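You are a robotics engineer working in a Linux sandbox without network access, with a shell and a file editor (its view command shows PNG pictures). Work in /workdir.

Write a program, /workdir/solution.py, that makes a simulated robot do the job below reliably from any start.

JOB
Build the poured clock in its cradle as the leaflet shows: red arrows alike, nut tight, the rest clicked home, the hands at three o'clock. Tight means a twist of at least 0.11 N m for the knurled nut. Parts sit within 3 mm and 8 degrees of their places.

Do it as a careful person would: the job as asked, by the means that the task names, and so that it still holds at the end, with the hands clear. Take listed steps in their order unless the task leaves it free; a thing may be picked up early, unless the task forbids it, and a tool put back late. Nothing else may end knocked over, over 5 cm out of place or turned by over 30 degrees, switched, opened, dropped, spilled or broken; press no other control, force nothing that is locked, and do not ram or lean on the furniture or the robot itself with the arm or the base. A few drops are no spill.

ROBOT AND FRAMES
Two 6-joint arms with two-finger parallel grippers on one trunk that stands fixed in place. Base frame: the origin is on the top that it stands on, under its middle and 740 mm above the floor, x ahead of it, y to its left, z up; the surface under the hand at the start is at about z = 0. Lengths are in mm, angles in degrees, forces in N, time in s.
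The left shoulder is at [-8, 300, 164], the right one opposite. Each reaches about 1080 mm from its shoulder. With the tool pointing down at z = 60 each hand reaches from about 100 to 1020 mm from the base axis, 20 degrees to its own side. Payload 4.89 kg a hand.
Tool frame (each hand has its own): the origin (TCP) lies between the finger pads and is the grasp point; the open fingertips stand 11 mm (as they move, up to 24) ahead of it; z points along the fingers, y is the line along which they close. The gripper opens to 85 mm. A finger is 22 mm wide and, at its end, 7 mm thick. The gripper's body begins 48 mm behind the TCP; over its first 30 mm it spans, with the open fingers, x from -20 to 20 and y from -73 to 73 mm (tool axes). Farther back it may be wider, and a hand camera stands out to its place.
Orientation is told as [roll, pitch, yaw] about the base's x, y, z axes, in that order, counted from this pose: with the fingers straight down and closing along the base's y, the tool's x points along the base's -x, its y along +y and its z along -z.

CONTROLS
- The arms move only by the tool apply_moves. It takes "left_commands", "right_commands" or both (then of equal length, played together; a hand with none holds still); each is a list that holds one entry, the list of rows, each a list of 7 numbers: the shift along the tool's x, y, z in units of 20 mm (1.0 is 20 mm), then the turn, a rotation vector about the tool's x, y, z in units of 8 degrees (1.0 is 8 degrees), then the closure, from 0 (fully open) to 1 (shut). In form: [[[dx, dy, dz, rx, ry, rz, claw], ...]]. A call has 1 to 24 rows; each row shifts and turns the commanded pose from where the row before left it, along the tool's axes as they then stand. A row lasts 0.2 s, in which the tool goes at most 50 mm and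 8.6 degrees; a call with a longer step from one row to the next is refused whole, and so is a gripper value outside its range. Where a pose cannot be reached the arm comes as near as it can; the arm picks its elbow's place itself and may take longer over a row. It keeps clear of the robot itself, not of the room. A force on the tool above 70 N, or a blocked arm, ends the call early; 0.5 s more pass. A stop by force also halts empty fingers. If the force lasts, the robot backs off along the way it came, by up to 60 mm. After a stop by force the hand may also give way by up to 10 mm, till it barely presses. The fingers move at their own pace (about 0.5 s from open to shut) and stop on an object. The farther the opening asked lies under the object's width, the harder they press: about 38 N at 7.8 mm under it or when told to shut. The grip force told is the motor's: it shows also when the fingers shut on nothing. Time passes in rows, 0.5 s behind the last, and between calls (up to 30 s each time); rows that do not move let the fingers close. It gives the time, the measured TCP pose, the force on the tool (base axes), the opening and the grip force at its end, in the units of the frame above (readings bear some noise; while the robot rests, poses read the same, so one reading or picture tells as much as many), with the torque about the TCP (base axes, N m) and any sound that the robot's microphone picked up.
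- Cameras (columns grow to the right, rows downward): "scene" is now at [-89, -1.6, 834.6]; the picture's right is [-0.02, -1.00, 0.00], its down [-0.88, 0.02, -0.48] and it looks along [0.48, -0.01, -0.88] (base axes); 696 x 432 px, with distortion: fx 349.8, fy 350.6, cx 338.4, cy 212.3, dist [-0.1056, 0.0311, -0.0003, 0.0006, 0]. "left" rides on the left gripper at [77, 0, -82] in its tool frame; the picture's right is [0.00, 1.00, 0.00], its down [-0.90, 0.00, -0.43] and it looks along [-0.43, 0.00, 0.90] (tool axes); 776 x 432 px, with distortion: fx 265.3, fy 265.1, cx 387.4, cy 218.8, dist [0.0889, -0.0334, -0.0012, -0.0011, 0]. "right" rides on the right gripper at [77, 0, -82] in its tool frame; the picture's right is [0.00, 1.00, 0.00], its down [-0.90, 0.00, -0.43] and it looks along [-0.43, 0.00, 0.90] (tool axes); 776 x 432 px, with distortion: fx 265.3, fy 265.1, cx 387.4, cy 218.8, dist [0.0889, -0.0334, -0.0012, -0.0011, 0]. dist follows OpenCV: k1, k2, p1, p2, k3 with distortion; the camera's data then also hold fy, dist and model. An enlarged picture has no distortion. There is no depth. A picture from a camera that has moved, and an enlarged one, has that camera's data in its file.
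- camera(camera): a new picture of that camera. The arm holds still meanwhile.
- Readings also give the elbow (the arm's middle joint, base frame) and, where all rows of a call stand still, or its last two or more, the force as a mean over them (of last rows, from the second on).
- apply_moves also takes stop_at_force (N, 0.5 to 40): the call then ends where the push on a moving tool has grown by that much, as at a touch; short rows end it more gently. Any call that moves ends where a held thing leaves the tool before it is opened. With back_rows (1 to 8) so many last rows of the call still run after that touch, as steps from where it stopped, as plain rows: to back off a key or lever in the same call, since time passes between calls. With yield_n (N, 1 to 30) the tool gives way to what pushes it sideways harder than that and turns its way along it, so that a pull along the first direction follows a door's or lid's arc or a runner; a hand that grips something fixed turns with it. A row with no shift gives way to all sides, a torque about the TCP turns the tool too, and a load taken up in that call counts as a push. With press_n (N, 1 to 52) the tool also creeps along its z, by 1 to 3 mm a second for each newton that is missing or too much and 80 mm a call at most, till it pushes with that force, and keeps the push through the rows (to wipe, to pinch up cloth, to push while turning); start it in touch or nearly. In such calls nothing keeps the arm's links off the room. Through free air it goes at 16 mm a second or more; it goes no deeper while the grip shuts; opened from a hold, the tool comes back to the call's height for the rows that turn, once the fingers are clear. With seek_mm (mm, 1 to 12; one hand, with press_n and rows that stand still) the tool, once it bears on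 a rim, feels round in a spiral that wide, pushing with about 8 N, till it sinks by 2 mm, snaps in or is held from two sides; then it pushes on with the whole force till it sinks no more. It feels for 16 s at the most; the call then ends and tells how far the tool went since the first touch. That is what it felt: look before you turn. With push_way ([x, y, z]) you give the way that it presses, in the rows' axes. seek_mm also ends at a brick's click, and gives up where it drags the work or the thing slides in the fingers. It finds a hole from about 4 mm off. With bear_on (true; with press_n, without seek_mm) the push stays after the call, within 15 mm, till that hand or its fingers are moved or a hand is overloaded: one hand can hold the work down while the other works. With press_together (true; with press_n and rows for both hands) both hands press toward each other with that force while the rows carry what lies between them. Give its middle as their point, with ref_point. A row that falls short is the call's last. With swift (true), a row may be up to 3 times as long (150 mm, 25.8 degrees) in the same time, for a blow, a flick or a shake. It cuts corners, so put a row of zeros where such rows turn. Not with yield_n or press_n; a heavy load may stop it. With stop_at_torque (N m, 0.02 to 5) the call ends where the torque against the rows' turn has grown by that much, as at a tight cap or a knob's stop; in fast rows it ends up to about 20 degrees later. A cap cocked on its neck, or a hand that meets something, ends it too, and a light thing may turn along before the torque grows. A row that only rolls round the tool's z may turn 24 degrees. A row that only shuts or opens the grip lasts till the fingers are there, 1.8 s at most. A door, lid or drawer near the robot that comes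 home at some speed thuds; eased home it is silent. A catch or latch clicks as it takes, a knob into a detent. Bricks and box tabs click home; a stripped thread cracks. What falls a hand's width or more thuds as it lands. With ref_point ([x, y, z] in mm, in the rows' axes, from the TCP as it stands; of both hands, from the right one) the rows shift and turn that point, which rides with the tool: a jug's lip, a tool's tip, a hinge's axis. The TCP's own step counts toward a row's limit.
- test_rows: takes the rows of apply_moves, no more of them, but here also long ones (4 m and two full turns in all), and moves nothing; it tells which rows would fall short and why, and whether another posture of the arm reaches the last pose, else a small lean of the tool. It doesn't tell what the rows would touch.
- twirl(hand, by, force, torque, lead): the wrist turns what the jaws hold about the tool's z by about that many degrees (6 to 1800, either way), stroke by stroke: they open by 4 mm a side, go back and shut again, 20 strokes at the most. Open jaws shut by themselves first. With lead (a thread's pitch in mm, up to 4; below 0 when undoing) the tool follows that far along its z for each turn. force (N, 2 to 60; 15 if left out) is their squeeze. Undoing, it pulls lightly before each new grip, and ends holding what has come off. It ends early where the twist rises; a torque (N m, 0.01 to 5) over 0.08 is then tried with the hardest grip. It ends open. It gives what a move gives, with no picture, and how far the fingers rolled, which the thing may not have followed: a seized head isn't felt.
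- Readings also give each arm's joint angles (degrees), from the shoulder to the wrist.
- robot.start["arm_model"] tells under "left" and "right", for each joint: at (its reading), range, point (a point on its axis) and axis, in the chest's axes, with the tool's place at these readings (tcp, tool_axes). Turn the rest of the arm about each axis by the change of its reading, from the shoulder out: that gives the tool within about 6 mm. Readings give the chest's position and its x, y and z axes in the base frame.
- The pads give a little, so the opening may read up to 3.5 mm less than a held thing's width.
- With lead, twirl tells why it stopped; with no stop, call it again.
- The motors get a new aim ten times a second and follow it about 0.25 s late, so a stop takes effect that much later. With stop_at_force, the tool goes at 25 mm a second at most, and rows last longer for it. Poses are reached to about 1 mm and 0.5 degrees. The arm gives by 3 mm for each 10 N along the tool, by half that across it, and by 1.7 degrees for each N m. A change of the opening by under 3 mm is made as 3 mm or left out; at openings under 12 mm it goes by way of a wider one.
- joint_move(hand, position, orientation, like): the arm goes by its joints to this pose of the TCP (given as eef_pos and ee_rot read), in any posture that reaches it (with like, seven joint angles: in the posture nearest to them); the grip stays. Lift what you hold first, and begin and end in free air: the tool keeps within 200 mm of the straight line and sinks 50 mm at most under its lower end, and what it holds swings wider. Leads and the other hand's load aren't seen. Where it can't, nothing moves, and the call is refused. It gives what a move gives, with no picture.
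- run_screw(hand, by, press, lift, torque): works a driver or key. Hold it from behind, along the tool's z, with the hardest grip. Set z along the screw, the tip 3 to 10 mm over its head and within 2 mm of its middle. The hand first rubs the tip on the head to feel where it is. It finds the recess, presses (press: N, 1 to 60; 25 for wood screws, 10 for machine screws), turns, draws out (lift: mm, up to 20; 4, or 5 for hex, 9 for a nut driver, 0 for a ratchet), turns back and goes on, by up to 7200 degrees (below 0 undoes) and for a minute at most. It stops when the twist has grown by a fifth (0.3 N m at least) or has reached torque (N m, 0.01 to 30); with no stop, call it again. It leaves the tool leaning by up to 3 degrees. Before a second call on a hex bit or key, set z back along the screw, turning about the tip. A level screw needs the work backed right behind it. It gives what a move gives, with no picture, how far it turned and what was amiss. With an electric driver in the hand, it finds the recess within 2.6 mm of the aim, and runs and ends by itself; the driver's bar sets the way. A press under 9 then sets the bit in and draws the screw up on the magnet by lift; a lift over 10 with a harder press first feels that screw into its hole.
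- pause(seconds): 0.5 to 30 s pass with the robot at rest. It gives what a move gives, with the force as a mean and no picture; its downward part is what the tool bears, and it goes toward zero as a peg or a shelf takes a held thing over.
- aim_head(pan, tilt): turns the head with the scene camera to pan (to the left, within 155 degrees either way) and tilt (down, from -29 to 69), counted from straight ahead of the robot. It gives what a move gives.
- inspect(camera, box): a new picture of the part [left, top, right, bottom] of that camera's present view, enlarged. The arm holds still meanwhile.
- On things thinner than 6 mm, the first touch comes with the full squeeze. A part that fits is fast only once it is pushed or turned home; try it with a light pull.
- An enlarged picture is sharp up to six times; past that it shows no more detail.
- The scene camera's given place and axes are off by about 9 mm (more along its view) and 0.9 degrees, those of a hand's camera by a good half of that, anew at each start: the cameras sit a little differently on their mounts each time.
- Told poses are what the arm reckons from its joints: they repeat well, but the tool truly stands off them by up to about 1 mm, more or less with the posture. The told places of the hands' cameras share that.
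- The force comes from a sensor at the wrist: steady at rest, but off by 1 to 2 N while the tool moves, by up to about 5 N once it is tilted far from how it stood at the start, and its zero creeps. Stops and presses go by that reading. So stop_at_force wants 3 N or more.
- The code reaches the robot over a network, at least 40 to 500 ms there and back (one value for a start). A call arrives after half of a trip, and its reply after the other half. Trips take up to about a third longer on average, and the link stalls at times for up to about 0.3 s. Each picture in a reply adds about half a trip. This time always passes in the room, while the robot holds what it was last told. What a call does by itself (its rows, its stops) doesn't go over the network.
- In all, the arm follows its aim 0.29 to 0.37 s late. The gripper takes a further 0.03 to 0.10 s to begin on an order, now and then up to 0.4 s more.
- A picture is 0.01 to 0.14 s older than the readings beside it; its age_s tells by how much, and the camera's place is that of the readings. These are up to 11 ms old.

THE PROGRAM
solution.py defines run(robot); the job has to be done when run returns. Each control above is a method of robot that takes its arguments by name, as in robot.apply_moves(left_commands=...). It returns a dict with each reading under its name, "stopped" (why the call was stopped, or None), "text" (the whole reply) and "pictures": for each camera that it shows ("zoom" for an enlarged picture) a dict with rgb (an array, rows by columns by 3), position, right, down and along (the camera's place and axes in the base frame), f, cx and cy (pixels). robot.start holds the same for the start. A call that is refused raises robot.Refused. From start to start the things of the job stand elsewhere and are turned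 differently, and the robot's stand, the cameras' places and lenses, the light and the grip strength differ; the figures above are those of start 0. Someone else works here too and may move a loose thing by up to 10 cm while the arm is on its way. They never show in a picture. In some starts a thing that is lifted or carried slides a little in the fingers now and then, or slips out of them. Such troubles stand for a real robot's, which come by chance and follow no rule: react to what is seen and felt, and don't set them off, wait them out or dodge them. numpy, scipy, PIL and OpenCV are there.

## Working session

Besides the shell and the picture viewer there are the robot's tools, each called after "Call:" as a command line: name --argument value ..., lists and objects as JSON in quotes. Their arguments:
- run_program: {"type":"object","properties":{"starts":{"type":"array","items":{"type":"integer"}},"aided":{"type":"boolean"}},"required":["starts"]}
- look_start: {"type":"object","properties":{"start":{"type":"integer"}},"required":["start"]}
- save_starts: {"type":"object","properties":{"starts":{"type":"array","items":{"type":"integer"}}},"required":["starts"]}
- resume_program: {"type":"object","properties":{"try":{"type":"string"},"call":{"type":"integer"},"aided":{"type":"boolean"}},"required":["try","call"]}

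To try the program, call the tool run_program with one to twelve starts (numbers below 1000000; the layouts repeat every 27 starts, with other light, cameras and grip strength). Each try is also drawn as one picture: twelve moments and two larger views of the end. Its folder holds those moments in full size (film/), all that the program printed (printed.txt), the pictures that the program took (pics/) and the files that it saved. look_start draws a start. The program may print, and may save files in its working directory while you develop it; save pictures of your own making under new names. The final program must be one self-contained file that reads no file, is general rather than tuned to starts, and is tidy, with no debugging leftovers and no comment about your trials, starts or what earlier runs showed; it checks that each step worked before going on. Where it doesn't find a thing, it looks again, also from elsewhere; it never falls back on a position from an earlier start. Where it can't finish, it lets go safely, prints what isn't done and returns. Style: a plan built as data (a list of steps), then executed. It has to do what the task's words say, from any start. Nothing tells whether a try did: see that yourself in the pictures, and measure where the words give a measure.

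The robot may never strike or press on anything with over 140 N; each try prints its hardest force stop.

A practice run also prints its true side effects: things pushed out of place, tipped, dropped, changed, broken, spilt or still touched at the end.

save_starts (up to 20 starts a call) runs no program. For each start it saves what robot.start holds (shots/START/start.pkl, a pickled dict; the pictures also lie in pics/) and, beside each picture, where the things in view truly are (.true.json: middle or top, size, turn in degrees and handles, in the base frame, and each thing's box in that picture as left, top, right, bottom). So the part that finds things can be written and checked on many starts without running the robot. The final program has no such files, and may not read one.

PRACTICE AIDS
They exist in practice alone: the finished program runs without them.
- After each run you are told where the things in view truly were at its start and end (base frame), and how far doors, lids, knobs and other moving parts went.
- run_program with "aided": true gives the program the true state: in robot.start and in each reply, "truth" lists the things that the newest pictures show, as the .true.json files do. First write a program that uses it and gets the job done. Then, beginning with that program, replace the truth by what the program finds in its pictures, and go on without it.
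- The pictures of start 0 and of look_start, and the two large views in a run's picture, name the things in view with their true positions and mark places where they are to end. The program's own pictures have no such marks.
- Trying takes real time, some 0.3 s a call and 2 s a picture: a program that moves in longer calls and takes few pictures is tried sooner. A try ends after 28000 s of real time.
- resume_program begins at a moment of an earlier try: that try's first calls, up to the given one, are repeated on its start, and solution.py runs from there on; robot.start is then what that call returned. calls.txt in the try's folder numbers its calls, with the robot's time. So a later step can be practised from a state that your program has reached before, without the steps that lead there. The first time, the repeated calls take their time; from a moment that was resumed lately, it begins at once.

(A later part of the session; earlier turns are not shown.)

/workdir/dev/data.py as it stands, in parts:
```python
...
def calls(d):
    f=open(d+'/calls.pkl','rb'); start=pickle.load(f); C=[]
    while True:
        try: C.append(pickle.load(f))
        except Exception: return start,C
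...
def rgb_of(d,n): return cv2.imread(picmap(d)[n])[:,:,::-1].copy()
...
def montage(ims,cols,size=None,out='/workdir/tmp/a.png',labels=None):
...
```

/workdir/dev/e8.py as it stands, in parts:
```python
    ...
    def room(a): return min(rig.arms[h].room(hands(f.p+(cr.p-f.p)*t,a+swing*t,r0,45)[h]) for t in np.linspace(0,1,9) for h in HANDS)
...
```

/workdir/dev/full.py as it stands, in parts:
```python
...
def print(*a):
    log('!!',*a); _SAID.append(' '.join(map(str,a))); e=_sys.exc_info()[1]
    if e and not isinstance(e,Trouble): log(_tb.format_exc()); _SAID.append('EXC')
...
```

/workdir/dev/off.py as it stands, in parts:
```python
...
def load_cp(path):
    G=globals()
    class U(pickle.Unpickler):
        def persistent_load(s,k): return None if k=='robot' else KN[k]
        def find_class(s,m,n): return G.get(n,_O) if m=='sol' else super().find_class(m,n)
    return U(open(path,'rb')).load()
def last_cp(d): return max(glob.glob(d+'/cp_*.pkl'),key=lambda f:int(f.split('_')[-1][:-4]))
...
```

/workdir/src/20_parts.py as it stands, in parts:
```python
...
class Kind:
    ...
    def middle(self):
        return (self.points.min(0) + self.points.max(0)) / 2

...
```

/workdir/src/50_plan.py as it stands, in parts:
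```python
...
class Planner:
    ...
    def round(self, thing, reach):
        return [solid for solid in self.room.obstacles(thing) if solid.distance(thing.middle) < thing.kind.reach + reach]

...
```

```bash
cd /workdir && cat src/50_plan.py
```

```text
# ---------------------------------------------------------------- planning grips

@dataclass(eq=False)
class Hold:
    """A way for the pads to bear on a part, in the part's frame.

    They must cover at least so much of a line that runs midway between them. They close across the part's axis
    unless a direction is given. To fit the part or pass it on, they must keep within the free heights.
    """

    width: float
    line: np.ndarray
    least: float
    free: tuple = (-np.inf, np.inf)
    closing: np.ndarray = None
    cost: float = 0.0


def round_hold(width, low, high, least, *free):
    return Hold(width, np.outer((low, high), UP), least, free)


BODY = {SMALL: round_hold(13, 0, 8, 4, 2.0, np.inf), LARGE: round_hold(18, 0, 8, 4, 2.0, np.inf),
        NUT: round_hold(19.6, 0, 8, 4, 0.8, np.inf), WASHER: round_hold(24, -3, 3, 2.2, -7.0, np.inf),
        CAP: round_hold(12, 0, 6, 3.5, 0.8, np.inf), MOVEMENT: round_hold(56, 0, 16, 6, 2.5, np.inf),
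        HOUR_HAND: round_hold(16, 0, 6.5, 3.5, 0.8, np.inf), MINUTE_HAND: round_hold(16, 0, 6.5, 3.5, 0.8, np.inf)}
BY_THE_PEG = round_hold(6, -6, 0, 3.5, -np.inf, -1.4)
BY_THE_BUSH = replace(round_hold(7.8, 18, 38, 10, 17.5, np.inf), cost=4)
PITCHES = (0, 12, -12, 24, -24, 36, -36, 48, -48)
STEEP_PITCHES = (*PITCHES, 58, 66)
REST_AXES = np.array([tool_axes(0, pitch) for pitch in range(-42, 67, 6)] + [turn(heading(0), roll) @ tool_down(0) for roll in (-42, 42)])


def pointer_holds(thing):
    """Holds on the hub of a clock's hand and on the widest part of its blade: by the edges, or by the flats if it lies on edge."""
    x, y, _ = widest_corner(thing.kind)
    if abs(thing.pose.R[2, 1]) > 0.6:
        return [Hold(width, np.array([(at - 3, 0, width / 2), (at + 3, 0, width / 2)]), 5, closing=UP, cost=at / 20)
                for at, width in ((0, 6.5), (x, 2))]
    lengthwise = [Hold(16, np.outer((2, 6.5), UP), 3.2, (2.5, np.inf), heading(0), cost=4)] * (thing.tilt < 20)
    return [Hold(16, np.outer((0, 6.5), UP), 2.6), Hold(2 * y, np.array([(x, 0, -1), (x, 0, 3)]), 2.8, cost=3), *lengthwise]


def any_holds(thing):
    """All holds by which a part can be lifted, never mind how it then sits in the fingers."""
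    kind = thing.kind
    if kind in POINTERS:
        return pointer_holds(thing)
    holds = [replace(BODY[kind], free=(-np.inf, np.inf))] + [BY_THE_PEG] * (kind in MARKERS) + [BY_THE_BUSH] * (kind is MOVEMENT)
    if abs(thing.tilt - 90) < 15:
        across = unit(np.cross(UP, thing.pose.R[2]))
        for skew in np.radians((15, 30, 45, 60, 75, 90, 105, 120, 135, 150, 165)):
            closing, along = across * np.cos(skew) + UP * np.sin(skew), UP * np.cos(skew) - across * np.sin(skew)
            depths = kind.points @ closing
            ends = np.array([kind.points[edge].mean(0) for edge in (depths < depths.min() + 0.3, depths > depths.max() - 0.3)])
            length = np.ptp(ends @ along) + 3
            holds.append(Hold(np.ptp(depths), ends.mean(0) + np.outer((-length / 2, length / 2), along), length - 0.1,
                              closing=closing, cost=1 + 2.5 * abs(np.sin(2 * skew))))
    return holds


@dataclass
class Grip:
    """A tool pose at which to shut the fingers from a gap, and the part's pose in the tool after that."""

    pose: Pose
    held: Pose
    hold: Hold
    gap: float
    near: Pose = None
    away: Pose = None

    @property
    def slant(self):
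        """Angle between the fingers and the part's axis."""
        return lean_of(-self.held.R[:, 2])

    def tool_for(self, pose):
        """The tool pose that brings the held part to a pose."""
        return holding(self.held.p, pose.p, pose.R @ self.held.R.T)


def head_grip(kind):
    """The grip in which a hand takes a marker squarely by its head."""
    hold = BODY[kind]
    return Grip(None, Pose((tip_ahead(hold.width) + hold.free[0] + 0.5) * UP, tool_down(0).T), hold, hold.width + 11)


def grip_yaws(thing, hold):
    if hold.closing is not None:
        return bearing(thing.pose.R @ hold.closing) + vec(-90, 90)
    if thing.kind in POINTERS:
        return thing.pose.yaw + vec(0, 180)
    if thing.kind is MOVEMENT and thing.tilt < 25 and hold is not BY_THE_BUSH:
        return thing.pose.yaw + vec(0, 90, 180, 270)
    if min(thing.tilt, 180 - thing.tilt) < 9:
        return np.arange(0, 360, 15)
    return bearing(thing.pose.R[:, 2]) + vec(0, 180)


def grips_with(obstacles, thing, hold, axes, play):
    """Yields the best few grips with these tool axes and so much play on either side of the part, with their costs."""
    part = axes.T @ thing.pose.R
    if hold.closing is None:
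        part = Rotation.from_rotvec(np.cross(part[:, 2], unit(part[:, 2] * (1, 0, 1)))).as_matrix() @ part
    tip, centre, line = tip_ahead(hold.width), hold.line.mean(0), part @ (hold.line[1] - hold.line[0])
    overlap = 2.6 if hold.closing is None else 1.6
    places = np.array([(x, 0, tip - depth) for x in range(-14, 15) for depth in np.arange(-1, 13, 0.4)])
    spots = (places[:, None, None] + np.linspace(-0.5, 0.5, 17)[:, None, None] * line
             + np.outer((-overlap, overlap, -3.8, 3.8, -5, 5), unit(np.cross(line, vec(0, 1, 0)))))
    on_pad = (np.abs(spots[..., 0]) <= PAD / 2) & (spots[..., 2] <= tip)
    corners = np.array([(x, 0, z) for x in (-PAD / 2, PAD / 2) for z in (tip, tip - 30)])
    heights = (corners - places[:, None]) @ part[:, 2] + centre[2]
    good = ((on_pad[..., :2].all(-1).mean(1) * norm(line) >= hold.least)
            & (heights.min(1) >= hold.free[0]) & (heights.max(1) <= hold.free[1]))
    places, cover, gap = places[good], on_pad[good].mean((1, 2)), hold.width + 2 * play
    origins = thing.pose.to_base(centre) - places @ axes.T
    points = finger_skin(round(gap), round(hold.width)) @ axes.T
    for sample in (points[::47], points[::7], points):
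        clear = clearances(obstacles, sample + UP, origins, 1.5) > 1.45 if len(places) else []
        places, cover, origins = places[clear], cover[clear], origins[clear]
    if not len(places):
        return
    cost = 10 * (1 - cover) + 0.05 * np.abs(places[:, 0]) + 1.2 * (3.4 - clearances(obstacles, points[::2], origins + 3 * UP, 3.4))
    for low, high in ((-14, -5), (-4, 4), (5, 14)):
        choice = np.flatnonzero((places[:, 0] >= low) & (places[:, 0] <= high))
        if len(choice):
            i = choice[cost[choice].argmin()]
            yield cost[i], Grip(Pose(origins[i], axes), Pose(places[i] - part @ centre, part), hold, gap)


def awkwardness(kind, axis):
    """For each of the REST_AXES, a cost of putting down a part that has its axis so in the tool.

    A part is of use upright, a marker also on its side, a ring also upside down; for most, on its side is halfway there.
    """
    tilts, leans = (np.degrees(np.arccos(np.clip(REST_AXES[:, 2] @ way, -1, 1))) for way in (axis, -UP))
    attitudes = {0: 0, 90: 0 if kind in MARKERS else 170 if kind in POINTERS else 30, 180: 0 if kind in (NUT, WASHER) else 170}
    costs = [cost + np.interp(np.abs(tilts - tilt), (0, 8, 180), (0, 1, 170)) for tilt, cost in attitudes.items()]
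    return np.min(costs, axis=0) + leans / 30


def settings(kind, grip):
    """Ways to put a held part down, as cost, the tool's axes and its height; the best first."""
    ups = REST_AXES[:, 2].T
    lowest = (grip.held.to_base(kind.points) @ ups).min(0)
    drops = np.maximum(lowest - (finger_skin(round(grip.gap), round(grip.hold.width)) @ ups).min(0) + 0.6, 0)
    costs = awkwardness(kind, grip.held.R[:, 2]) + 0.4 * drops
    return sorted(zip(costs, REST_AXES, drops - lowest), key=lambda setting: setting[0])


class Agenda:
    """A search that does the cheapest piece of work first; a piece may note further work, or a result."""

    def __init__(self):
        self.queue, self.order = [], counter()

    def note(self, cost, work, *arguments):
        heapq.heappush(self.queue, (cost, next(self.order), work, arguments))

    def results(self):
        while self.queue:
            cost, _, work, arguments = heapq.heappop(self.queue)
            if work:
                work(cost, *arguments)
            else:
                yield arguments


class Planner:
    """Chooses hands, grips and places that the arms can reach and the room allows."""

    def __init__(self, rig, room):
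        self.rig, self.room = rig, room
        self.failed = []
        self.pushed_from = []

    def round(self, thing, reach):
        return [solid for solid in self.room.obstacles(thing) if solid.distance(thing.middle) < thing.kind.reach + reach]

    def eludes(self, thing):
        """Whether the fingers have missed a part more than once where it lies."""
        return sum(apart(pose.p, thing.middle) < 25 for pose in self.failed) > 1

    def allows(self, hand, pose, gap, but=None, rise=0.0):
        """Whether a hand can be at a pose, and come down to it from higher up."""
        obstacles = self.room.obstacles(but)
        if not all(self.rig.reaches(hand, pose.shifted(height * UP), obstacles) for height in {0, rise}):
            return False
        points = pose.to_base(hand_skin(round(gap), 3))
        return swept(obstacles, points) > 0.2 and swept(obstacles, points + 3 * UP, rise * UP) > 0.8

    def lets_in(self, hand, pose, gap, but=None):
        """Whether a hand can come to a pose along its fingers, and leave it that way."""
        return self.allows(hand, pose, gap, but) and self.allows(hand, pose.backed(45), gap, but, rise=70)

    def with_ways(self, hand, thing, grip):
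        """The grip with a pose to come in from and one to go out to, or None where there is no such way."""
        if not self.allows(hand, grip.pose, grip.gap, thing):
            return None
        obstacles, back = self.room.obstacles(thing), -grip.pose.R[:, 2]
        points = grip.pose.to_base(hand_skin(round(grip.gap), 3)) + 2 * UP

        def open_to(shift):
            return self.allows(hand, grip.pose.shifted(shift), grip.gap, thing, rise=70) and swept(obstacles, points, shift) > 0.8

        back = next(filter(open_to, (45 * back, 85 * back)), None)
        if back is None:
            return None
        load = thing.pose.to_base(thing.kind.points) + 2 * UP
        least = min(swept(obstacles, load) - 0.3, 1.0)
        for out in [25 * UP, back] + [2 * UP + 45 * heading(angle) for angle in range(0, 360, 30)]:
            if min(swept(obstacles, load, out), swept(obstacles, load + out, 90 * UP)) > least and open_to(out):
                return replace(grip, near=grip.pose.shifted(back), away=grip.pose.shifted(out))
        return None

    def picks(self, thing, holds, pitches, bias=lambda axes: 0, drawback=lambda hand, grip: 0):
        """Yields hands with grips that they can make, best first.

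        Bias gives a further cost of the tool's axes; drawback gives one of the whole grip, or None to rule it out.
        """
        obstacles, agenda = self.round(thing, 80), Agenda()

        def place(cost, hold, axes, play):
            rough = holding(20 * UP, thing.middle, axes)
            hands = [hand for hand, arm in self.rig.arms.items() if arm.room(rough) > 0 and arm.leeway(rough) > -15]
            for (more, grip), hand in product(grips_with(obstacles, thing, hold, axes, play) if hands else [], hands):
                tried = sum(norm(pose.p - grip.pose.p) < 8 and abs(pose.R[:, 1] @ axes[:, 1]) > 0.9 for pose in self.failed)
                agenda.note(cost + more + 1.5 * tried + apart(thing.middle, self.rig.arms[hand].base) / 400, check, hand, grip)

        def check(cost, hand, grip):
            if (more := drawback(hand, grip)) is not None:
                agenda.note(cost + more, find_ways, hand, grip)

        def find_ways(cost, hand, grip):
            if grip := self.with_ways(hand, thing, grip):
                agenda.note(cost + 0.05 * max(20 - self.rig.arms[hand].leeway(grip.pose), 0), None, hand, grip)

        for hold in holds:
            for yaw, pitch, play in product(grip_yaws(thing, hold), pitches, (4.5, 3.0)):
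                axes = tool_axes(yaw, pitch)
                agenda.note(hold.cost + bias(axes) + 0.08 * abs(pitch) + 0.004 * abs(wrap(yaw)) + 4.5 - play, place, hold, axes, play)
        return agenda.results()

    def gains(self, thing, shifts):
        """For shifts of a part along a line over its floor, how much better it would lie there; 0 past an obstacle."""
        higher = [solid for solid in self.round(thing, 150) if solid.top > thing.foot + 3]
        gaps = clearances(higher, thing.pose.to_base(thing.kind.points), shifts)
        shade = [replace(disc, half=FACE_RADIUS * 2 * UP) for disc in self.room.disc if disc.top > thing.foot + 3]
        space = np.minimum(clearance(higher + shade, thing.middle + shifts) - thing.kind.reach, 30)
        remote = np.linalg.norm(thing.middle + shifts - self.room.cradle.p * (1, 0, 0), axis=1)
        gain = space - 0.1 * remote - 0.05 * np.linalg.norm(shifts, axis=1)
        return (gain - gain[0]) * (np.minimum.accumulate(gaps) > min(gaps[0] - 0.3, 1.0))

    def behind(self, thing, way):
        """Yields poses, each with a cost, in which shut fingertips stand ready to push a part along a way."""
        points, across = thing.pose.to_base(thing.kind.points), np.cross(UP, way)
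        heights = {floor.top + 1 for floor in self.room.floors
                   if thing.foot - 3 < floor.top < points[:, 2].max() - 2.3 and floor.distance(thing.middle) < 45}
        rear = thing.middle + (((points - thing.middle) @ way).min() - 4) * way
        size, leans = min(np.ptp(points[:, 2]), 16), [(0, 0), *product((15, 30, 45, 62), range(0, 360, 45))]
        for (lean, towards), swing in product(leans, (90, -90, 0, 180)):
            axes = turn(heading(bearing(way) + towards + 90), lean) @ tool_down(bearing(way) + swing)
            shut = finger_skin(0, 0) @ axes.T
            tips, more = (shut[shut[:, 2] < shut[:, 2].min() + share * size] for share in (0.55, 1))
            if (more @ way).max() - (tips @ way).max() > 0.6 * size:
                continue
            front = (tips @ way).max() * way + (tips @ across).mean() * across + tips[:, 2].min() * UP
            for height, aside in product({*heights, thing.middle[2] - 2}, (0, 5, -5, 8.5, -8.5) if swing % 180 else (0, 4, -4)):
                cost = 0.1 * lean + 0.4 * abs(aside) + 0.3 * height
                yield cost, Pose(at_height(rear + aside * across, height) - front, axes)

    def pushes(self, thing):
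        """Yields hands, poses of their shut fingertips, and shifts from there that push a part into the open; best first."""
        nearest, obstacles = self.round(thing, 50), self.round(thing, 150)
        lengths, agenda = np.arange(0, 80, 4), Agenda()

        def stroke(cost, start, way, gains):
            points = start.to_base(hand_skin(0, 4)) + UP
            points = points[points[:, 2] < 90]
            meets = swept(thing.solids, points - UP, 30 * way) < -min(3, 0.3 * thing.kind.height)
            if meets and clearance(nearest, points).min() > 1.45:
                free = np.minimum.accumulate(clearances(obstacles, points, np.outer(lengths + 4, way), 2.0)) > 1.45
                if (gains * free).max() > 1:
                    agenda.note(cost + gains.max() - (gains * free).max(), check, start, way * (lengths[(gains * free).argmax()] + 4))

        def check(cost, start, shift):
            for hand in self.rig.by_nearness(start.p):
                if self.lets_in(hand, start, 0) and self.lets_in(hand, start.shifted(shift), 0, thing):
                    agenda.note(cost, None, hand, start, shift)

        for way in circle(1, 24):
            gains = self.gains(thing, np.outer(lengths, way))
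            for cost, start in self.behind(thing, way) if gains.max() > 1 else ():
                tried = sum(norm(pose.p - start.p) < 10 for pose in self.pushed_from)
                agenda.note(cost - gains.max() + 6 * tried, stroke, start, way, gains)
        return agenda.results()

    def placings(self, hand, grip, poses, rise):
        """Yields those of some poses that a hand can bring its part to, each with the lowest tool pose over it."""
        tips = grip.held.to_local(finger_skin(round(grip.gap), round(grip.hold.width)))[:, 2].min()
        tools = [(pose, grip.tool_for(pose).shifted(max(0.6 - tips, 0) * UP)) for pose in poses]
        for pose, tool in sorted(tools, key=lambda pair: abs(lean_and_yaw(pair[1].R)[1]) - 0.3 * apart(pair[0].p, self.rig.arms[hand].base)):
            if self.allows(hand, tool, grip.gap, rise=rise):
                yield pose, tool

    def meetings(self, giver, giving, taking):
        """Yields poses for both hands to pass a marker on: close by, low and away from the clock, in case it falls."""
        rig, taker, lean = self.rig, OTHER[giver], turn(heading(0), 45 * SIDE[giver])
        axes = max((lean.T @ tool_down(yaw) for yaw in (90, -90)), key=lambda axes: axes @ giving.held.R[:, 2] @ lean @ UP)
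        points = np.array(list(product(range(160, 481, 30), range(-330, 331, 30), (55, 90, 140, 200))), float)
        way, from_clock = (np.linalg.norm((points - place)[:, :2], axis=1) for place in (rig.aim[giver].p, self.room.cradle.p))
        over_stand = clearance(self.room.stands, points * (1, 1, 0)) < 15
        cost = way + 2 * points[:, 2] + 2 * np.maximum(190 - from_clock, 0) + 60 * over_stand
        obstacles, skin_points = self.room.obstacles(), hand_skin(40, 12)
        for point in points[np.argsort(cost)]:
            offer, take = holding(giving.held.p, point, axes), holding(taking.held.p, point, lean @ tool_down(0))
            poses = (giver, offer), (taker, take), (taker, take.backed(65)), (giver, offer.backed(50))
            if all(clearance(obstacles, pose.to_base(skin_points)).min() > 15 and rig.reaches(hand, pose, obstacles)
                   for hand, pose in poses):
                yield offer, take

    def free_spots(self, kind, near):
        """Places on the bare table where a part is easy to take again, the best first."""
        room = self.room
        spots = np.array([room.cradle.to_base(vec(x, y, 0)) for x in range(-240, 121, 20) for y in range(-420, 421, 20)])
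        others = [solid for solid in room.obstacles() if solid is not room.table]
        space = np.minimum(*(clearance(others, spots + z * UP) for z in (3, 65))) - kind.reach
        from_bases = np.array([[apart(spot, arm.base) for arm in self.rig.arms.values()] for spot in spots])
        from_cradle = np.linalg.norm(spots - room.cradle.p, axis=1)
        good = (space > 20) & (spots[:, 0] > 150) & (from_cradle > CLOCK_ZONE + 40) & (from_bases.min(1) > 255)
        cost = np.linalg.norm(spots - near, axis=1) / 100 + 0.15 * np.maximum(45 - space, 0) + np.maximum(from_bases.max(1) - 680, 0) / 40
        return spots[good][np.argsort(cost[good])]

    def rests(self, hand, kind, grip):
        """Yields tool poses in which a hand can leave the part that it holds on the table, as usefully as it can."""
        spots = self.free_spots(kind, self.rig.aim[hand].p)[:40:4]
        for (_, leaning, height), spot, yaw in product(settings(kind, grip)[:5], spots, (0, 60, -60, 120, -120, 180)):
            axes = turn(UP, yaw) @ leaning
            pose = Pose(at_height(spot - axes @ grip.held.to_base(kind.middle), height), axes)
            if self.lets_in(hand, pose, grip.gap):
                yield pose
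```

```bash
cd /workdir && cat src/25_room.py; sed -n 78,290p src/35_spot.py
```

```text
# ---------------------------------------------------------------- the room

@dataclass(eq=False)
class Solid:
    """A prism along its frame's z: a box of these half sizes, widened all round by a radius."""

    pose: Pose
    half: np.ndarray
    radius: float = 0.0

    @classmethod
    def box(cls, frame, *spans):
        spans = np.array(spans, float)
        return cls(Pose(frame.to_base(spans.mean(1)), frame.R), np.ptp(spans, axis=1) / 2)

    @classmethod
    def rod(cls, frame, x, y, radius, *span):
        return replace(cls.box(frame, (x, x), (y, y), span), radius=radius)

    @classmethod
    def round(cls, frame, piece):
        """The solid round a convex piece of a part."""
        low, high = piece.min(0), piece.max(0)
        if len(piece) >= len(circle(1)):
            return cls.rod(frame, 0, 0, high[0], low[2], high[2])
        return cls.box(frame, *zip(low, high))

    @property
    def top(self):
        return self.pose.p[2] + self.half[2]

    @property
    def corners(self):
        corners = np.array(list(product((-1, 1), repeat=3))) * self.half
        return self.pose.to_base((corners[:, None] + circle(self.radius, 16)).reshape(-1, 3))

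    def distance(self, points):
        x, y, z = np.moveaxis(np.abs(self.pose.to_local(points)) - self.half, -1, 0)
        flat = np.hypot(np.maximum(x, 0), np.maximum(y, 0)) + np.minimum(np.maximum(x, y), 0) - self.radius
        return np.hypot(np.maximum(flat, 0), np.maximum(z, 0)) + np.minimum(np.maximum(flat, z), 0)


def clearance(solids, points):
    """For each point, the distance to the nearest solid."""
    least = np.full(np.shape(points)[:-1], 1000.0)
    for solid in solids:
        least = np.minimum(least, solid.distance(points))
    return least


def clearances(solids, points, shifts, most=6.0):
    """For each shift of a cloud of points, its distance to the nearest solid, as far as that is under most."""
    middle = shifts.mean(0)
    spread, least = np.linalg.norm(shifts - middle, axis=1).max(), np.full(len(shifts), most)
    for solid in solids:
        close = points[solid.distance(points + middle) < spread + most]
        least = np.minimum(least, solid.distance(shifts[:, None] + close).min(1, initial=most))
    return least


def swept(solids, points, shift=0 * UP):
    """The least distance from any solid of points that are moved along a straight line."""
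    return clearances(solids, points, np.linspace(0 * UP, shift, int(norm(shift) / 6) + 1)).min()


@dataclass(eq=False)
class Thing:
    """A loose part as last seen."""

    kind: Kind
    pose: Pose
    fit: float = 0.0
    sure: bool = False

    @property
    def middle(self):
        return self.pose.to_base(self.kind.middle)

    @property
    def tilt(self):
        return lean_of(self.pose.R[:, 2])

    @property
    def foot(self):
        return float(self.pose.to_base(self.kind.points)[:, 2].min())

    @property
    def solids(self):
        return [Solid.round(self.pose, piece) for piece in self.kind.pieces]


def leaflet_at(foot, half_width):
    """The space that a leaflet takes up as it leans back from the middle of its foot."""
    return Solid.box(Pose(foot.p, foot.R @ turn(heading(90), 36)), (-4, 200), (-half_width, half_width), (0, 330))


class Room:
    """What stands on the table: floors that parts may lie on, walls that they may not, and the parts."""

    def __init__(self, rack, cradle, arms):
        rack, here = Pose(at_height(rack.p, 0), rack.R), flat_pose(np.zeros(3), 0)
        self.rack, self.cradle = rack, cradle
        self.face = None
        self.things = []
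        self.table = Solid.box(here, (-2000, 2000), (-2000, 2000), (-50, 0))
        self.bars = [Solid.box(rack, (x - 14, x + 14), (y - 4, y + 4), (0, 12))
                     for x, y in ((95, 50), (95, 8), (145, 50), (145, -9.5), (95, -55))]
        self.stands = [Solid.box(rack, (-60, 60), (-80, 80), (0, RACK_TOP)), Solid.box(rack, (60, 176), (-80, 80), (0, 4)),
                       Solid.box(rack, (-60, 0), (-180, -80), (0, 4)), Solid.rod(cradle, 0, 0, PLATE_RADIUS, 0, PLATE_TOP)]
        self.leaflet = leaflet_at(flat_pose(cradle.to_base(vec(160, 0, 0)), cradle.yaw), 330)
        self.other_leaflet = leaflet_at(flat_pose(cradle.to_base(vec(180, -900, 0)), cradle.yaw), 255)
        self.back_wall = Solid.box(cradle, (405, 500), (-1500, 1500), (0, 1200))
        self.robot = [Solid.rod(here, 0, 0, 52, 0, 900)] + [Solid.rod(here, *arm.base[:2], 77, 0, 200) for arm in arms]
        nest = ((-34, -16), NEST_TOP), ((-16, 16), NEST_FLOOR), ((16, 34), NEST_TOP)
        self.cradle_parts = ([Solid.box(cradle, (-34, 34), span, (0, top)) for span, top in nest]
                             + [Solid.rod(cradle, *89 * heading(angle)[:2], 5, 0, 60) for angle in range(-15, 345, 60)]
                             + [Solid.rod(cradle, -30, y, 3.5, 0, 12) for y in (-62, 62)])
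        self.drying_block = []
        self.fitted = []

    @property
    def disc(self):
        return [Solid.rod(self.face, 0, 0, FACE_RADIUS, -FACE_THICKNESS, 0)] if self.face else []

    @property
    def floors(self):
        """Highest first."""
        return sorted([self.table, *self.stands, *self.bars, *self.disc], key=lambda solid: -solid.top)

    @property
    def walls(self):
        fitted = [solid for thing in self.fitted for solid in thing.solids]
        return [*self.tall, *self.robot, *self.cradle_parts, *self.drying_block, *self.disc, *fitted]

    @property
    def tall(self):
        return [self.leaflet, self.other_leaflet, self.back_wall]

    @property
    def pointers(self):
        return [thing for thing in self.things if thing.kind in POINTERS]

    def shift_face(self, face):
        """Notes that the face has moved a little with the markers in it."""
        for marker in (thing for thing in self.fitted if thing.kind in MARKERS):
            marker.pose = Pose(face.to_base(self.face.to_local(marker.pose.p)), marker.pose.R)
        self.face = face

    def explains(self, thing):
        """Whether what looks like another loose part is a marker in its socket, or the hub of a hand that fits better."""
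        if thing.kind in POINTERS:
            return any(other.fit > thing.fit and norm(other.pose.p - thing.pose.p) < 6 for other in self.pointers)
        return any(other.kind in MARKERS and other.solids[0].distance(thing.middle) < 1.5 for other in self.fitted)

    def note_fitted(self, thing):
        self.fitted.append(thing)
        self.things = [other for other in self.things if self.still_loose([other.kind])]

    def still_loose(self, kinds):
        """Those of some kinds of which not all parts are in the clock yet."""
        return [kind for kind in kinds if sum(thing.kind is kind for thing in self.fitted) < kind.count]

    @property
    def complete(self):
        """Whether every part of the kit has been seen or fitted."""
        return all(sum(thing.kind is kind for thing in self.things + self.fitted) >= kind.count for kind in KIT)

    def within(self, point):
        """Whether a point lies in the part of the table where the job's parts can be."""
        x, y, _ = self.cradle.to_local(point)
        return point[0] > -90 and x < 260 and -600 < y < 480

    def others(self, thing):
        """The loose parts without whatever is noted at a part's place."""
        return [other for other in self.things if thing is None or norm(other.middle - thing.middle) > 8]

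    def forget(self, thing):
        self.things = self.others(thing)

    def add(self, thing):
        self.forget(thing)
        self.things.append(thing)
        return thing

    def obstacles(self, but=None):
        return self.floors + self.walls + [solid for thing in self.others(but) for solid in thing.solids]

    def level(self, point):
        """The height of the highest floor under a point, or just over it."""
        return next(floor.top for floor in self.floors
                    if floor.top < point[2] + 20 and floor.distance(at_height(point, floor.top - 0.5)) <= 0)

    def hidden(self, eye, points):
        """The share of some points that walls hide from an eye."""
        sights = points[:, None] + (eye - points)[:, None] * np.linspace(0.02, 0.8, 40)[:, None]
        walls = [wall for wall in self.walls if wall.distance(points[0]) < 200]
        return float(np.mean(clearance(walls, sights).min(1) < 0.5))


# ---------------------------------------------------------------- finding the loose parts

LEAST_FIT = {SMALL: 0.42, HOUR_HAND: 0.38, MINUTE_HAND: 0.38, MOVEMENT: 0.42, WASHER: 0.66}


def covered(plan, view, solids, margin):
    """Where solids stand in front of a plan's plane."""
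    mask = np.zeros(plan.seen.shape, np.uint8)
    for solid in solids:
        corners = solid.corners
        corners[:, 2] = np.minimum(corners[:, 2], view.camera.p[2] - 20)
        pixels = plan.pixel(view.on_level(corners, plan.frame.p[2]))[:, ::-1]
        cv2.fillConvexPoly(mask, cv2.convexHull(pixels.round().astype(np.int32)), 1)
    return cv2.distanceTransform(1 - mask, cv2.DIST_L2, 3) <= margin / plan.step


def standing_out(tones):
    """From 0 to 1: how much each place differs from nearly all of a ring round it, as a part does and an edge does not."""
    distances = []
    for dx, dy, _ in circle(15, 24):
        shifted = cv2.warpAffine(tones, np.float32([[1, 0, dx], [0, 1, dy]]), tones.shape[1::-1], borderMode=cv2.BORDER_REPLICATE)
        distances.append(((tones - shifted) ** 2).sum(-1))
    return cv2.medianBlur(np.minimum(np.sqrt(np.partition(distances, 4, axis=0)[4]), 0.3), 5) / 0.3


@dataclass
class Blob:
    """Something that may be a part: where its line of sight passes, what it could be, and along which way it lies."""

    point: np.ndarray
    kinds: list
    yaws: list = None


class Sweep:
    """A picture searched, over the table or over the face, for places that have the size and the colour of a part."""

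    def __init__(self, view, centre, walls):
        self.view = view
        self.plan = Plan(view, flat_pose(centre + 8 * UP, 0), 260, 1.2)
        self.free = (cv2.erode(self.plan.seen.astype(np.uint8), np.ones((7, 7))) > 0) & ~covered(self.plan, view, walls, 2)
        self.tones = tones_of(self.plan.rgb)
        self.black = self.unusual = np.zeros(self.free.shape, np.float32)

    def against(self, ground):
        """Brightness, yellowness and redness over those of some ground."""
        return np.moveaxis(self.tones - np.median(self.tones[ground if ground.any() else self.plan.seen], 0), -1, 0)

    @classmethod
    def of_table(cls, view, centre, room, own):
        sweep = cls(view, at_height(centre, 0), room.walls + own)
        bright, yellow, red = sweep.against(sweep.free & ~covered(sweep.plan, view, room.stands, 5))
        pale = (yellow > -0.9) & (bright > -0.5) & ((yellow < -0.18) & (red < -0.02) | (bright > 0.12))
        sweep.black = np.float32((bright < -0.18) & (yellow < -0.3))
        sweep.unusual = standing_out(sweep.tones) * (pale | (yellow > 0.3))
        return sweep

    @classmethod
    def of_face(cls, view, room, own):
        rings = [Solid.rod(room.face, x, y, RING_RADIUS - 2, -1, 0) for x, y, _ in SOCKETS]
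        standing = [solid for thing in room.fitted for solid in thing.solids if solid.top > FACE_TOP]
        sweep = cls(view, room.face.p, standing + rings + own)
        sweep.free &= covered(sweep.plan, view, room.disc, 0)
        yellower = sweep.against(sweep.free)[1]
        way_to_grey = yellower / np.maximum(yellower - sweep.tones[..., 1], 0.5)
        sweep.unusual = standing_out(sweep.tones) * np.clip((way_to_grey - 0.62) / 0.15, 0, 1) * (sweep.tones[..., 2] < 0.85)
        return sweep

    def peak(self, response, least):
        cell = np.unravel_index(response.argmax(), response.shape)
        return cell if response[cell] > least else None

    def misses(self, thing):
        """Whether a part's place is in plain sight and empty."""
        spot = self.view.on_level(thing.middle, self.plan.frame.p[2])
        near = np.linalg.norm(self.plan.points - spot, axis=-1) < min(thing.kind.reach, 20)
        signs = self.black if thing.kind is MOVEMENT else self.unusual
        return (-12 < thing.foot - self.plan.frame.p[2] < 20 and apart(spot, self.plan.frame.p) < 200
                and self.free[near].all() and signs[near].mean() < 0.15)

    def hide(self, solids):
        self.free &= ~covered(self.plan, self.view, solids, 3)

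    def blobs(self, faintest):
        """Yields, for one place after the other, the blobs that it could belong to."""
        boxes = disc_mean(self.black * self.free, 22, 6) - disc_mean(self.black, 50, 42)
        while (cell := self.peak(boxes, 0.4)) is not None:
            yield [Blob(self.plan.points[cell], [MOVEMENT])]
            boxes *= self.away_from(cell) > 60
        untried = np.ones(self.free.shape, bool)
        while (cell := self.peak(untried * self.strength(), faintest)) is not None:
            yield self.long_blob(cell) + [Blob(self.plan.points[cell], SMALL_KINDS)]
            untried &= self.away_from(cell) > 14

    def away_from(self, cell):
        return np.linalg.norm(self.plan.points - self.plan.points[cell], axis=-1)

    def strength(self):
        unusual = np.float32(self.unusual * self.free)
        return disc_mean(unusual, 4.5) + 0.1 * disc_mean(unusual, 8)

    def long_blob(self, cell):
        """The pale stretch that a place belongs to, if it is as long and as narrow as a hand of the clock."""
        near = self.away_from(cell) < 7
        alike = np.linalg.norm(self.tones - np.percentile(self.tones[near], (80, 30, 30), axis=0).diagonal(), axis=-1) < 0.25
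        labels = cv2.connectedComponents(alike.astype(np.uint8))[1]
        points = self.plan.points[labels == np.bincount(labels[near], alike[near]).argmax()]
        axes = np.linalg.eigh(np.cov(points.T, bias=True))[1].T
        along = points @ axes[2]
        if not 50 < np.ptp(along) < 105 or np.ptp(points @ axes[1]) > 26:
            return []
        yaws = bearing(axes[2]) + np.add.outer((0, 180), np.arange(-6, 7, 3)).ravel()
        return [Blob(points[[along.argmin(), along.argmax()]].mean(0), POINTERS, yaws)]


def supported(room, kind, pose, view):
    """The poses along a part's line of sight in which it rests on a floor, or a washer on a hand of the clock."""
    middle, points = pose.to_base(kind.middle), pose.to_base(kind.points)
    foot, poses = points[:, 2].min(), []
    ledges = [solid for thing in room.pointers if kind is WASHER and thing.tilt < 15 for solid in thing.solids]
    for floor in room.floors + ledges:
        shift = view.on_level(middle, middle[2] + floor.top - foot) - middle
        low = points[points[:, 2] < foot + 1] + shift
        low = np.concatenate([low, (low + low.mean(0)) / 2, [low.mean(0)]])
        if floor.distance(low).min() < 1.5 and clearance(room.floors, points + shift).min() > -3:
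            if not any(abs(other.p[2] - pose.p[2] - shift[2]) < 0.1 for other in poses):
                poses.append(pose.shifted(shift))
    return poses


def settled(room, kind, pose, views):
    """The pose of a clock's hand, moved along the line of sight onto a floor that it all but touches."""
    points = pose.to_base(np.concatenate([kind.points, np.outer(range(-16, 46, 3), heading(0)) + 2 * UP * (pose.R[2, 2] < 0)]))
    downwards = np.mean([view.on_level(pose.p, pose.p[2] - 1) for view in views], 0) - pose.p
    shifts = np.outer(np.arange(-3.5, 3.6, 0.2), downwards)
    first = np.argmax(clearances(room.floors, points, shifts) < -0.2)
    return pose.shifted(shifts[first]) if first else pose


def identify(room, views, blob, leniency):
    """The part that fits a blob best in pictures from one or more places; None if no part fits well."""
    best = None
    for _ in range(3):
        best = max([*filter(None, [best]), *fits_near(room, views, blob)], key=lambda thing: thing.fit, default=None)
        if not best or norm(views[0].on_level(best.middle, blob.point[2]) - blob.point) < 0.45 * best.kind.reach:
            break
        blob = replace(blob, point=best.middle)
    return best if best and best.fit + leniency > LEAST_FIT.get(best.kind, 0.62) and not room.explains(best) else None


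def fits_near(room, views, blob):
    """Parts whose outlines fit the pictures close to a blob."""
    spot = views[0].on_level(blob.point, room.level(blob.point) + 6) - 6 * UP
    reach = max(kind.reach for kind in blob.kinds) + 11
    scale = max(1.0, reach / 36)
    rough = [Patch(view, spot + 6 * UP, reach + 4 * i, 0.5 * scale, blob.kinds[0]) for i, view in enumerate(views)]
    gold = max(patch.gold for patch in rough)
    guesses = []
    for kind in room.still_loose(blob.kinds):
        if kind.colour == "gold" and gold < 0.04 or kind.colour == "silver" and gold > 0.25:
            continue
        for tilt in kind.tilts:
            yaws = yaws_of(kind, tilt) if blob.yaws is None else blob.yaws
            fits = [slide_to_fit(kind, resting(kind, tilt, yaw, spot), rough[0], 8 * scale ** 2) for yaw in yaws]
            for _, pose in sorted(fits, key=lambda fit: -fit[0])[:3]:
                guesses += [(fit_of(kind, on, rough) - unlikeliness(kind, tilt), kind, tilt, on)
                            for on in supported(room, kind, pose, views[0])]
    guesses = sorted(guesses, key=lambda guess: -guess[0])[:6 if blob.yaws is None else 6 * len(views)]
    things = []
    for _, kind, tilt, pose in guesses:
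        fine = [Patch(view, pose.to_base(kind.middle), reach - 3, 0.28 * scale, kind) for view in views]
        fit, pose = refine(kind, pose, fine, slack_of(kind, tilt, len(views)))
        pose = settled(room, kind, pose, views) if kind in POINTERS else pose
        thing = Thing(kind, pose, fit - unlikeliness(kind, tilt) / len(views), len(views) > 1)
        if abs(thing.tilt - abs(tilt)) < 20 + 15 * (kind in POINTERS) and any(in_plain_sight(room, thing, view) for view in views):
            things.append(thing)
    return [thing for thing in things if thing.kind not in POINTERS or blade_agrees(thing, views)]


def in_plain_sight(room, thing, view):
    """Whether a picture shows all of a part, and not the red arrow or a stand's edge that looks like a washer."""
    edge_on = thing.kind is WASHER and unit(thing.pose.to_local(view.camera.p))[2] < 0.5
    arrow = redness(view.sample(thing.middle[None, None])).max() > 0.7
    return view.shows(thing.pose.to_base(thing.kind.points)).all() and not (edge_on or arrow or room.hidden(view.camera.p, thing.middle[None]))


def blade_agrees(thing, views):
    """Whether a blade goes on to 65 mm only for the minute hand, and shows no step at the hub if its flat side is up."""
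    def line(*spans):
        return thing.pose.to_base(np.outer(np.concatenate(spans), heading(0)) + 2 * UP * (thing.tilt < 90))

    blade, neck = line(range(30, 65)), line(range(-14, -4), range(5, 15))
    tones = [tones_of(view.sample(blade[None]))[0] for view in views if view.shows(blade).all()]
    step = max(np.ptp(shades(view.sample(neck[None])).mean(-1)) for view in views)
    goes_on = [norm(tone[:10].mean(0) - tone[-10:].mean(0)) < 0.2 for tone in tones]
    return (thing.kind is MINUTE_HAND) in goes_on and (thing.tilt < 135 or step < 0.15)


def unlikeliness(kind, tilt):
    """What is taken off the fit of an attitude in which a part seldom comes to rest."""
    return 0.0 if tilt == kind.tilts[0] or kind is WASHER else 0.07 if tilt % 90 else 0.04


def slack_of(kind, tilt, views):
    if kind in POINTERS and views > 1:
        return vec(5, 5, 3, 10, 10, 30)
    return vec(5, 5, 1, 8, 8, 30) if tilt % 90 else vec(5, 5, 0.3, 1, 1, 30)
```

```bash
cd /workdir && cat > tmp/x.py <<'EOF'
from off import *
d='/workdir/runs/051_start148'
b=load_cp(last_cp(d))[0]
print(b.room.cradle.p,b.room.cradle.yaw,[(t.kind.name,t.middle.round()) for t in b.room.things],b.scout.nothing_at,b.scout.vain_searches)
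s,C=calls(d); ims=[]; L=[]
for c in C:
    if c[0]>1199 and c[1]=='inspect':
        bx=c[2]['box']; z=776/(bx[2]-bx[0])
        if abs(z-2.2)<0.01: ims.append(rgb_of(d,c[0])); L.append(c[0])
print(L)
montage(ims[:6],2,(640,356),labels=L)
EOF
dev/py ../tmp/x.py
```

```text
[310.06 109.78   0.  ] -0.14968672433402933 [('minute hand', array([401., -90.,  15.])), ('hour hand', array([362., -97.,  15.])), ("other kit's cap", array([ 356., -406.,    6.])), ("other kit's cap", array([ 308., -406.,    6.])), ("other kit's cap", array([ 404., -406.,    6.])), ("other kit's cap", array([ 260., -405.,    6.])), ('cap', array([  41., -203.,    5.])), ('small marker', array([316., 174.,  15.])), ('small marker', array([223., 137.,  15.]))] [array([239.63, 148.51,  75.39]), array([315.53, 174.12,  15.02]), array([222.11, 136.99,  15.43]), array([315.9 , 173.99,  14.97])] 0
[1315, 1332, 1466, 1483, 1498, 1603, 1619, 1634, 1647]
```

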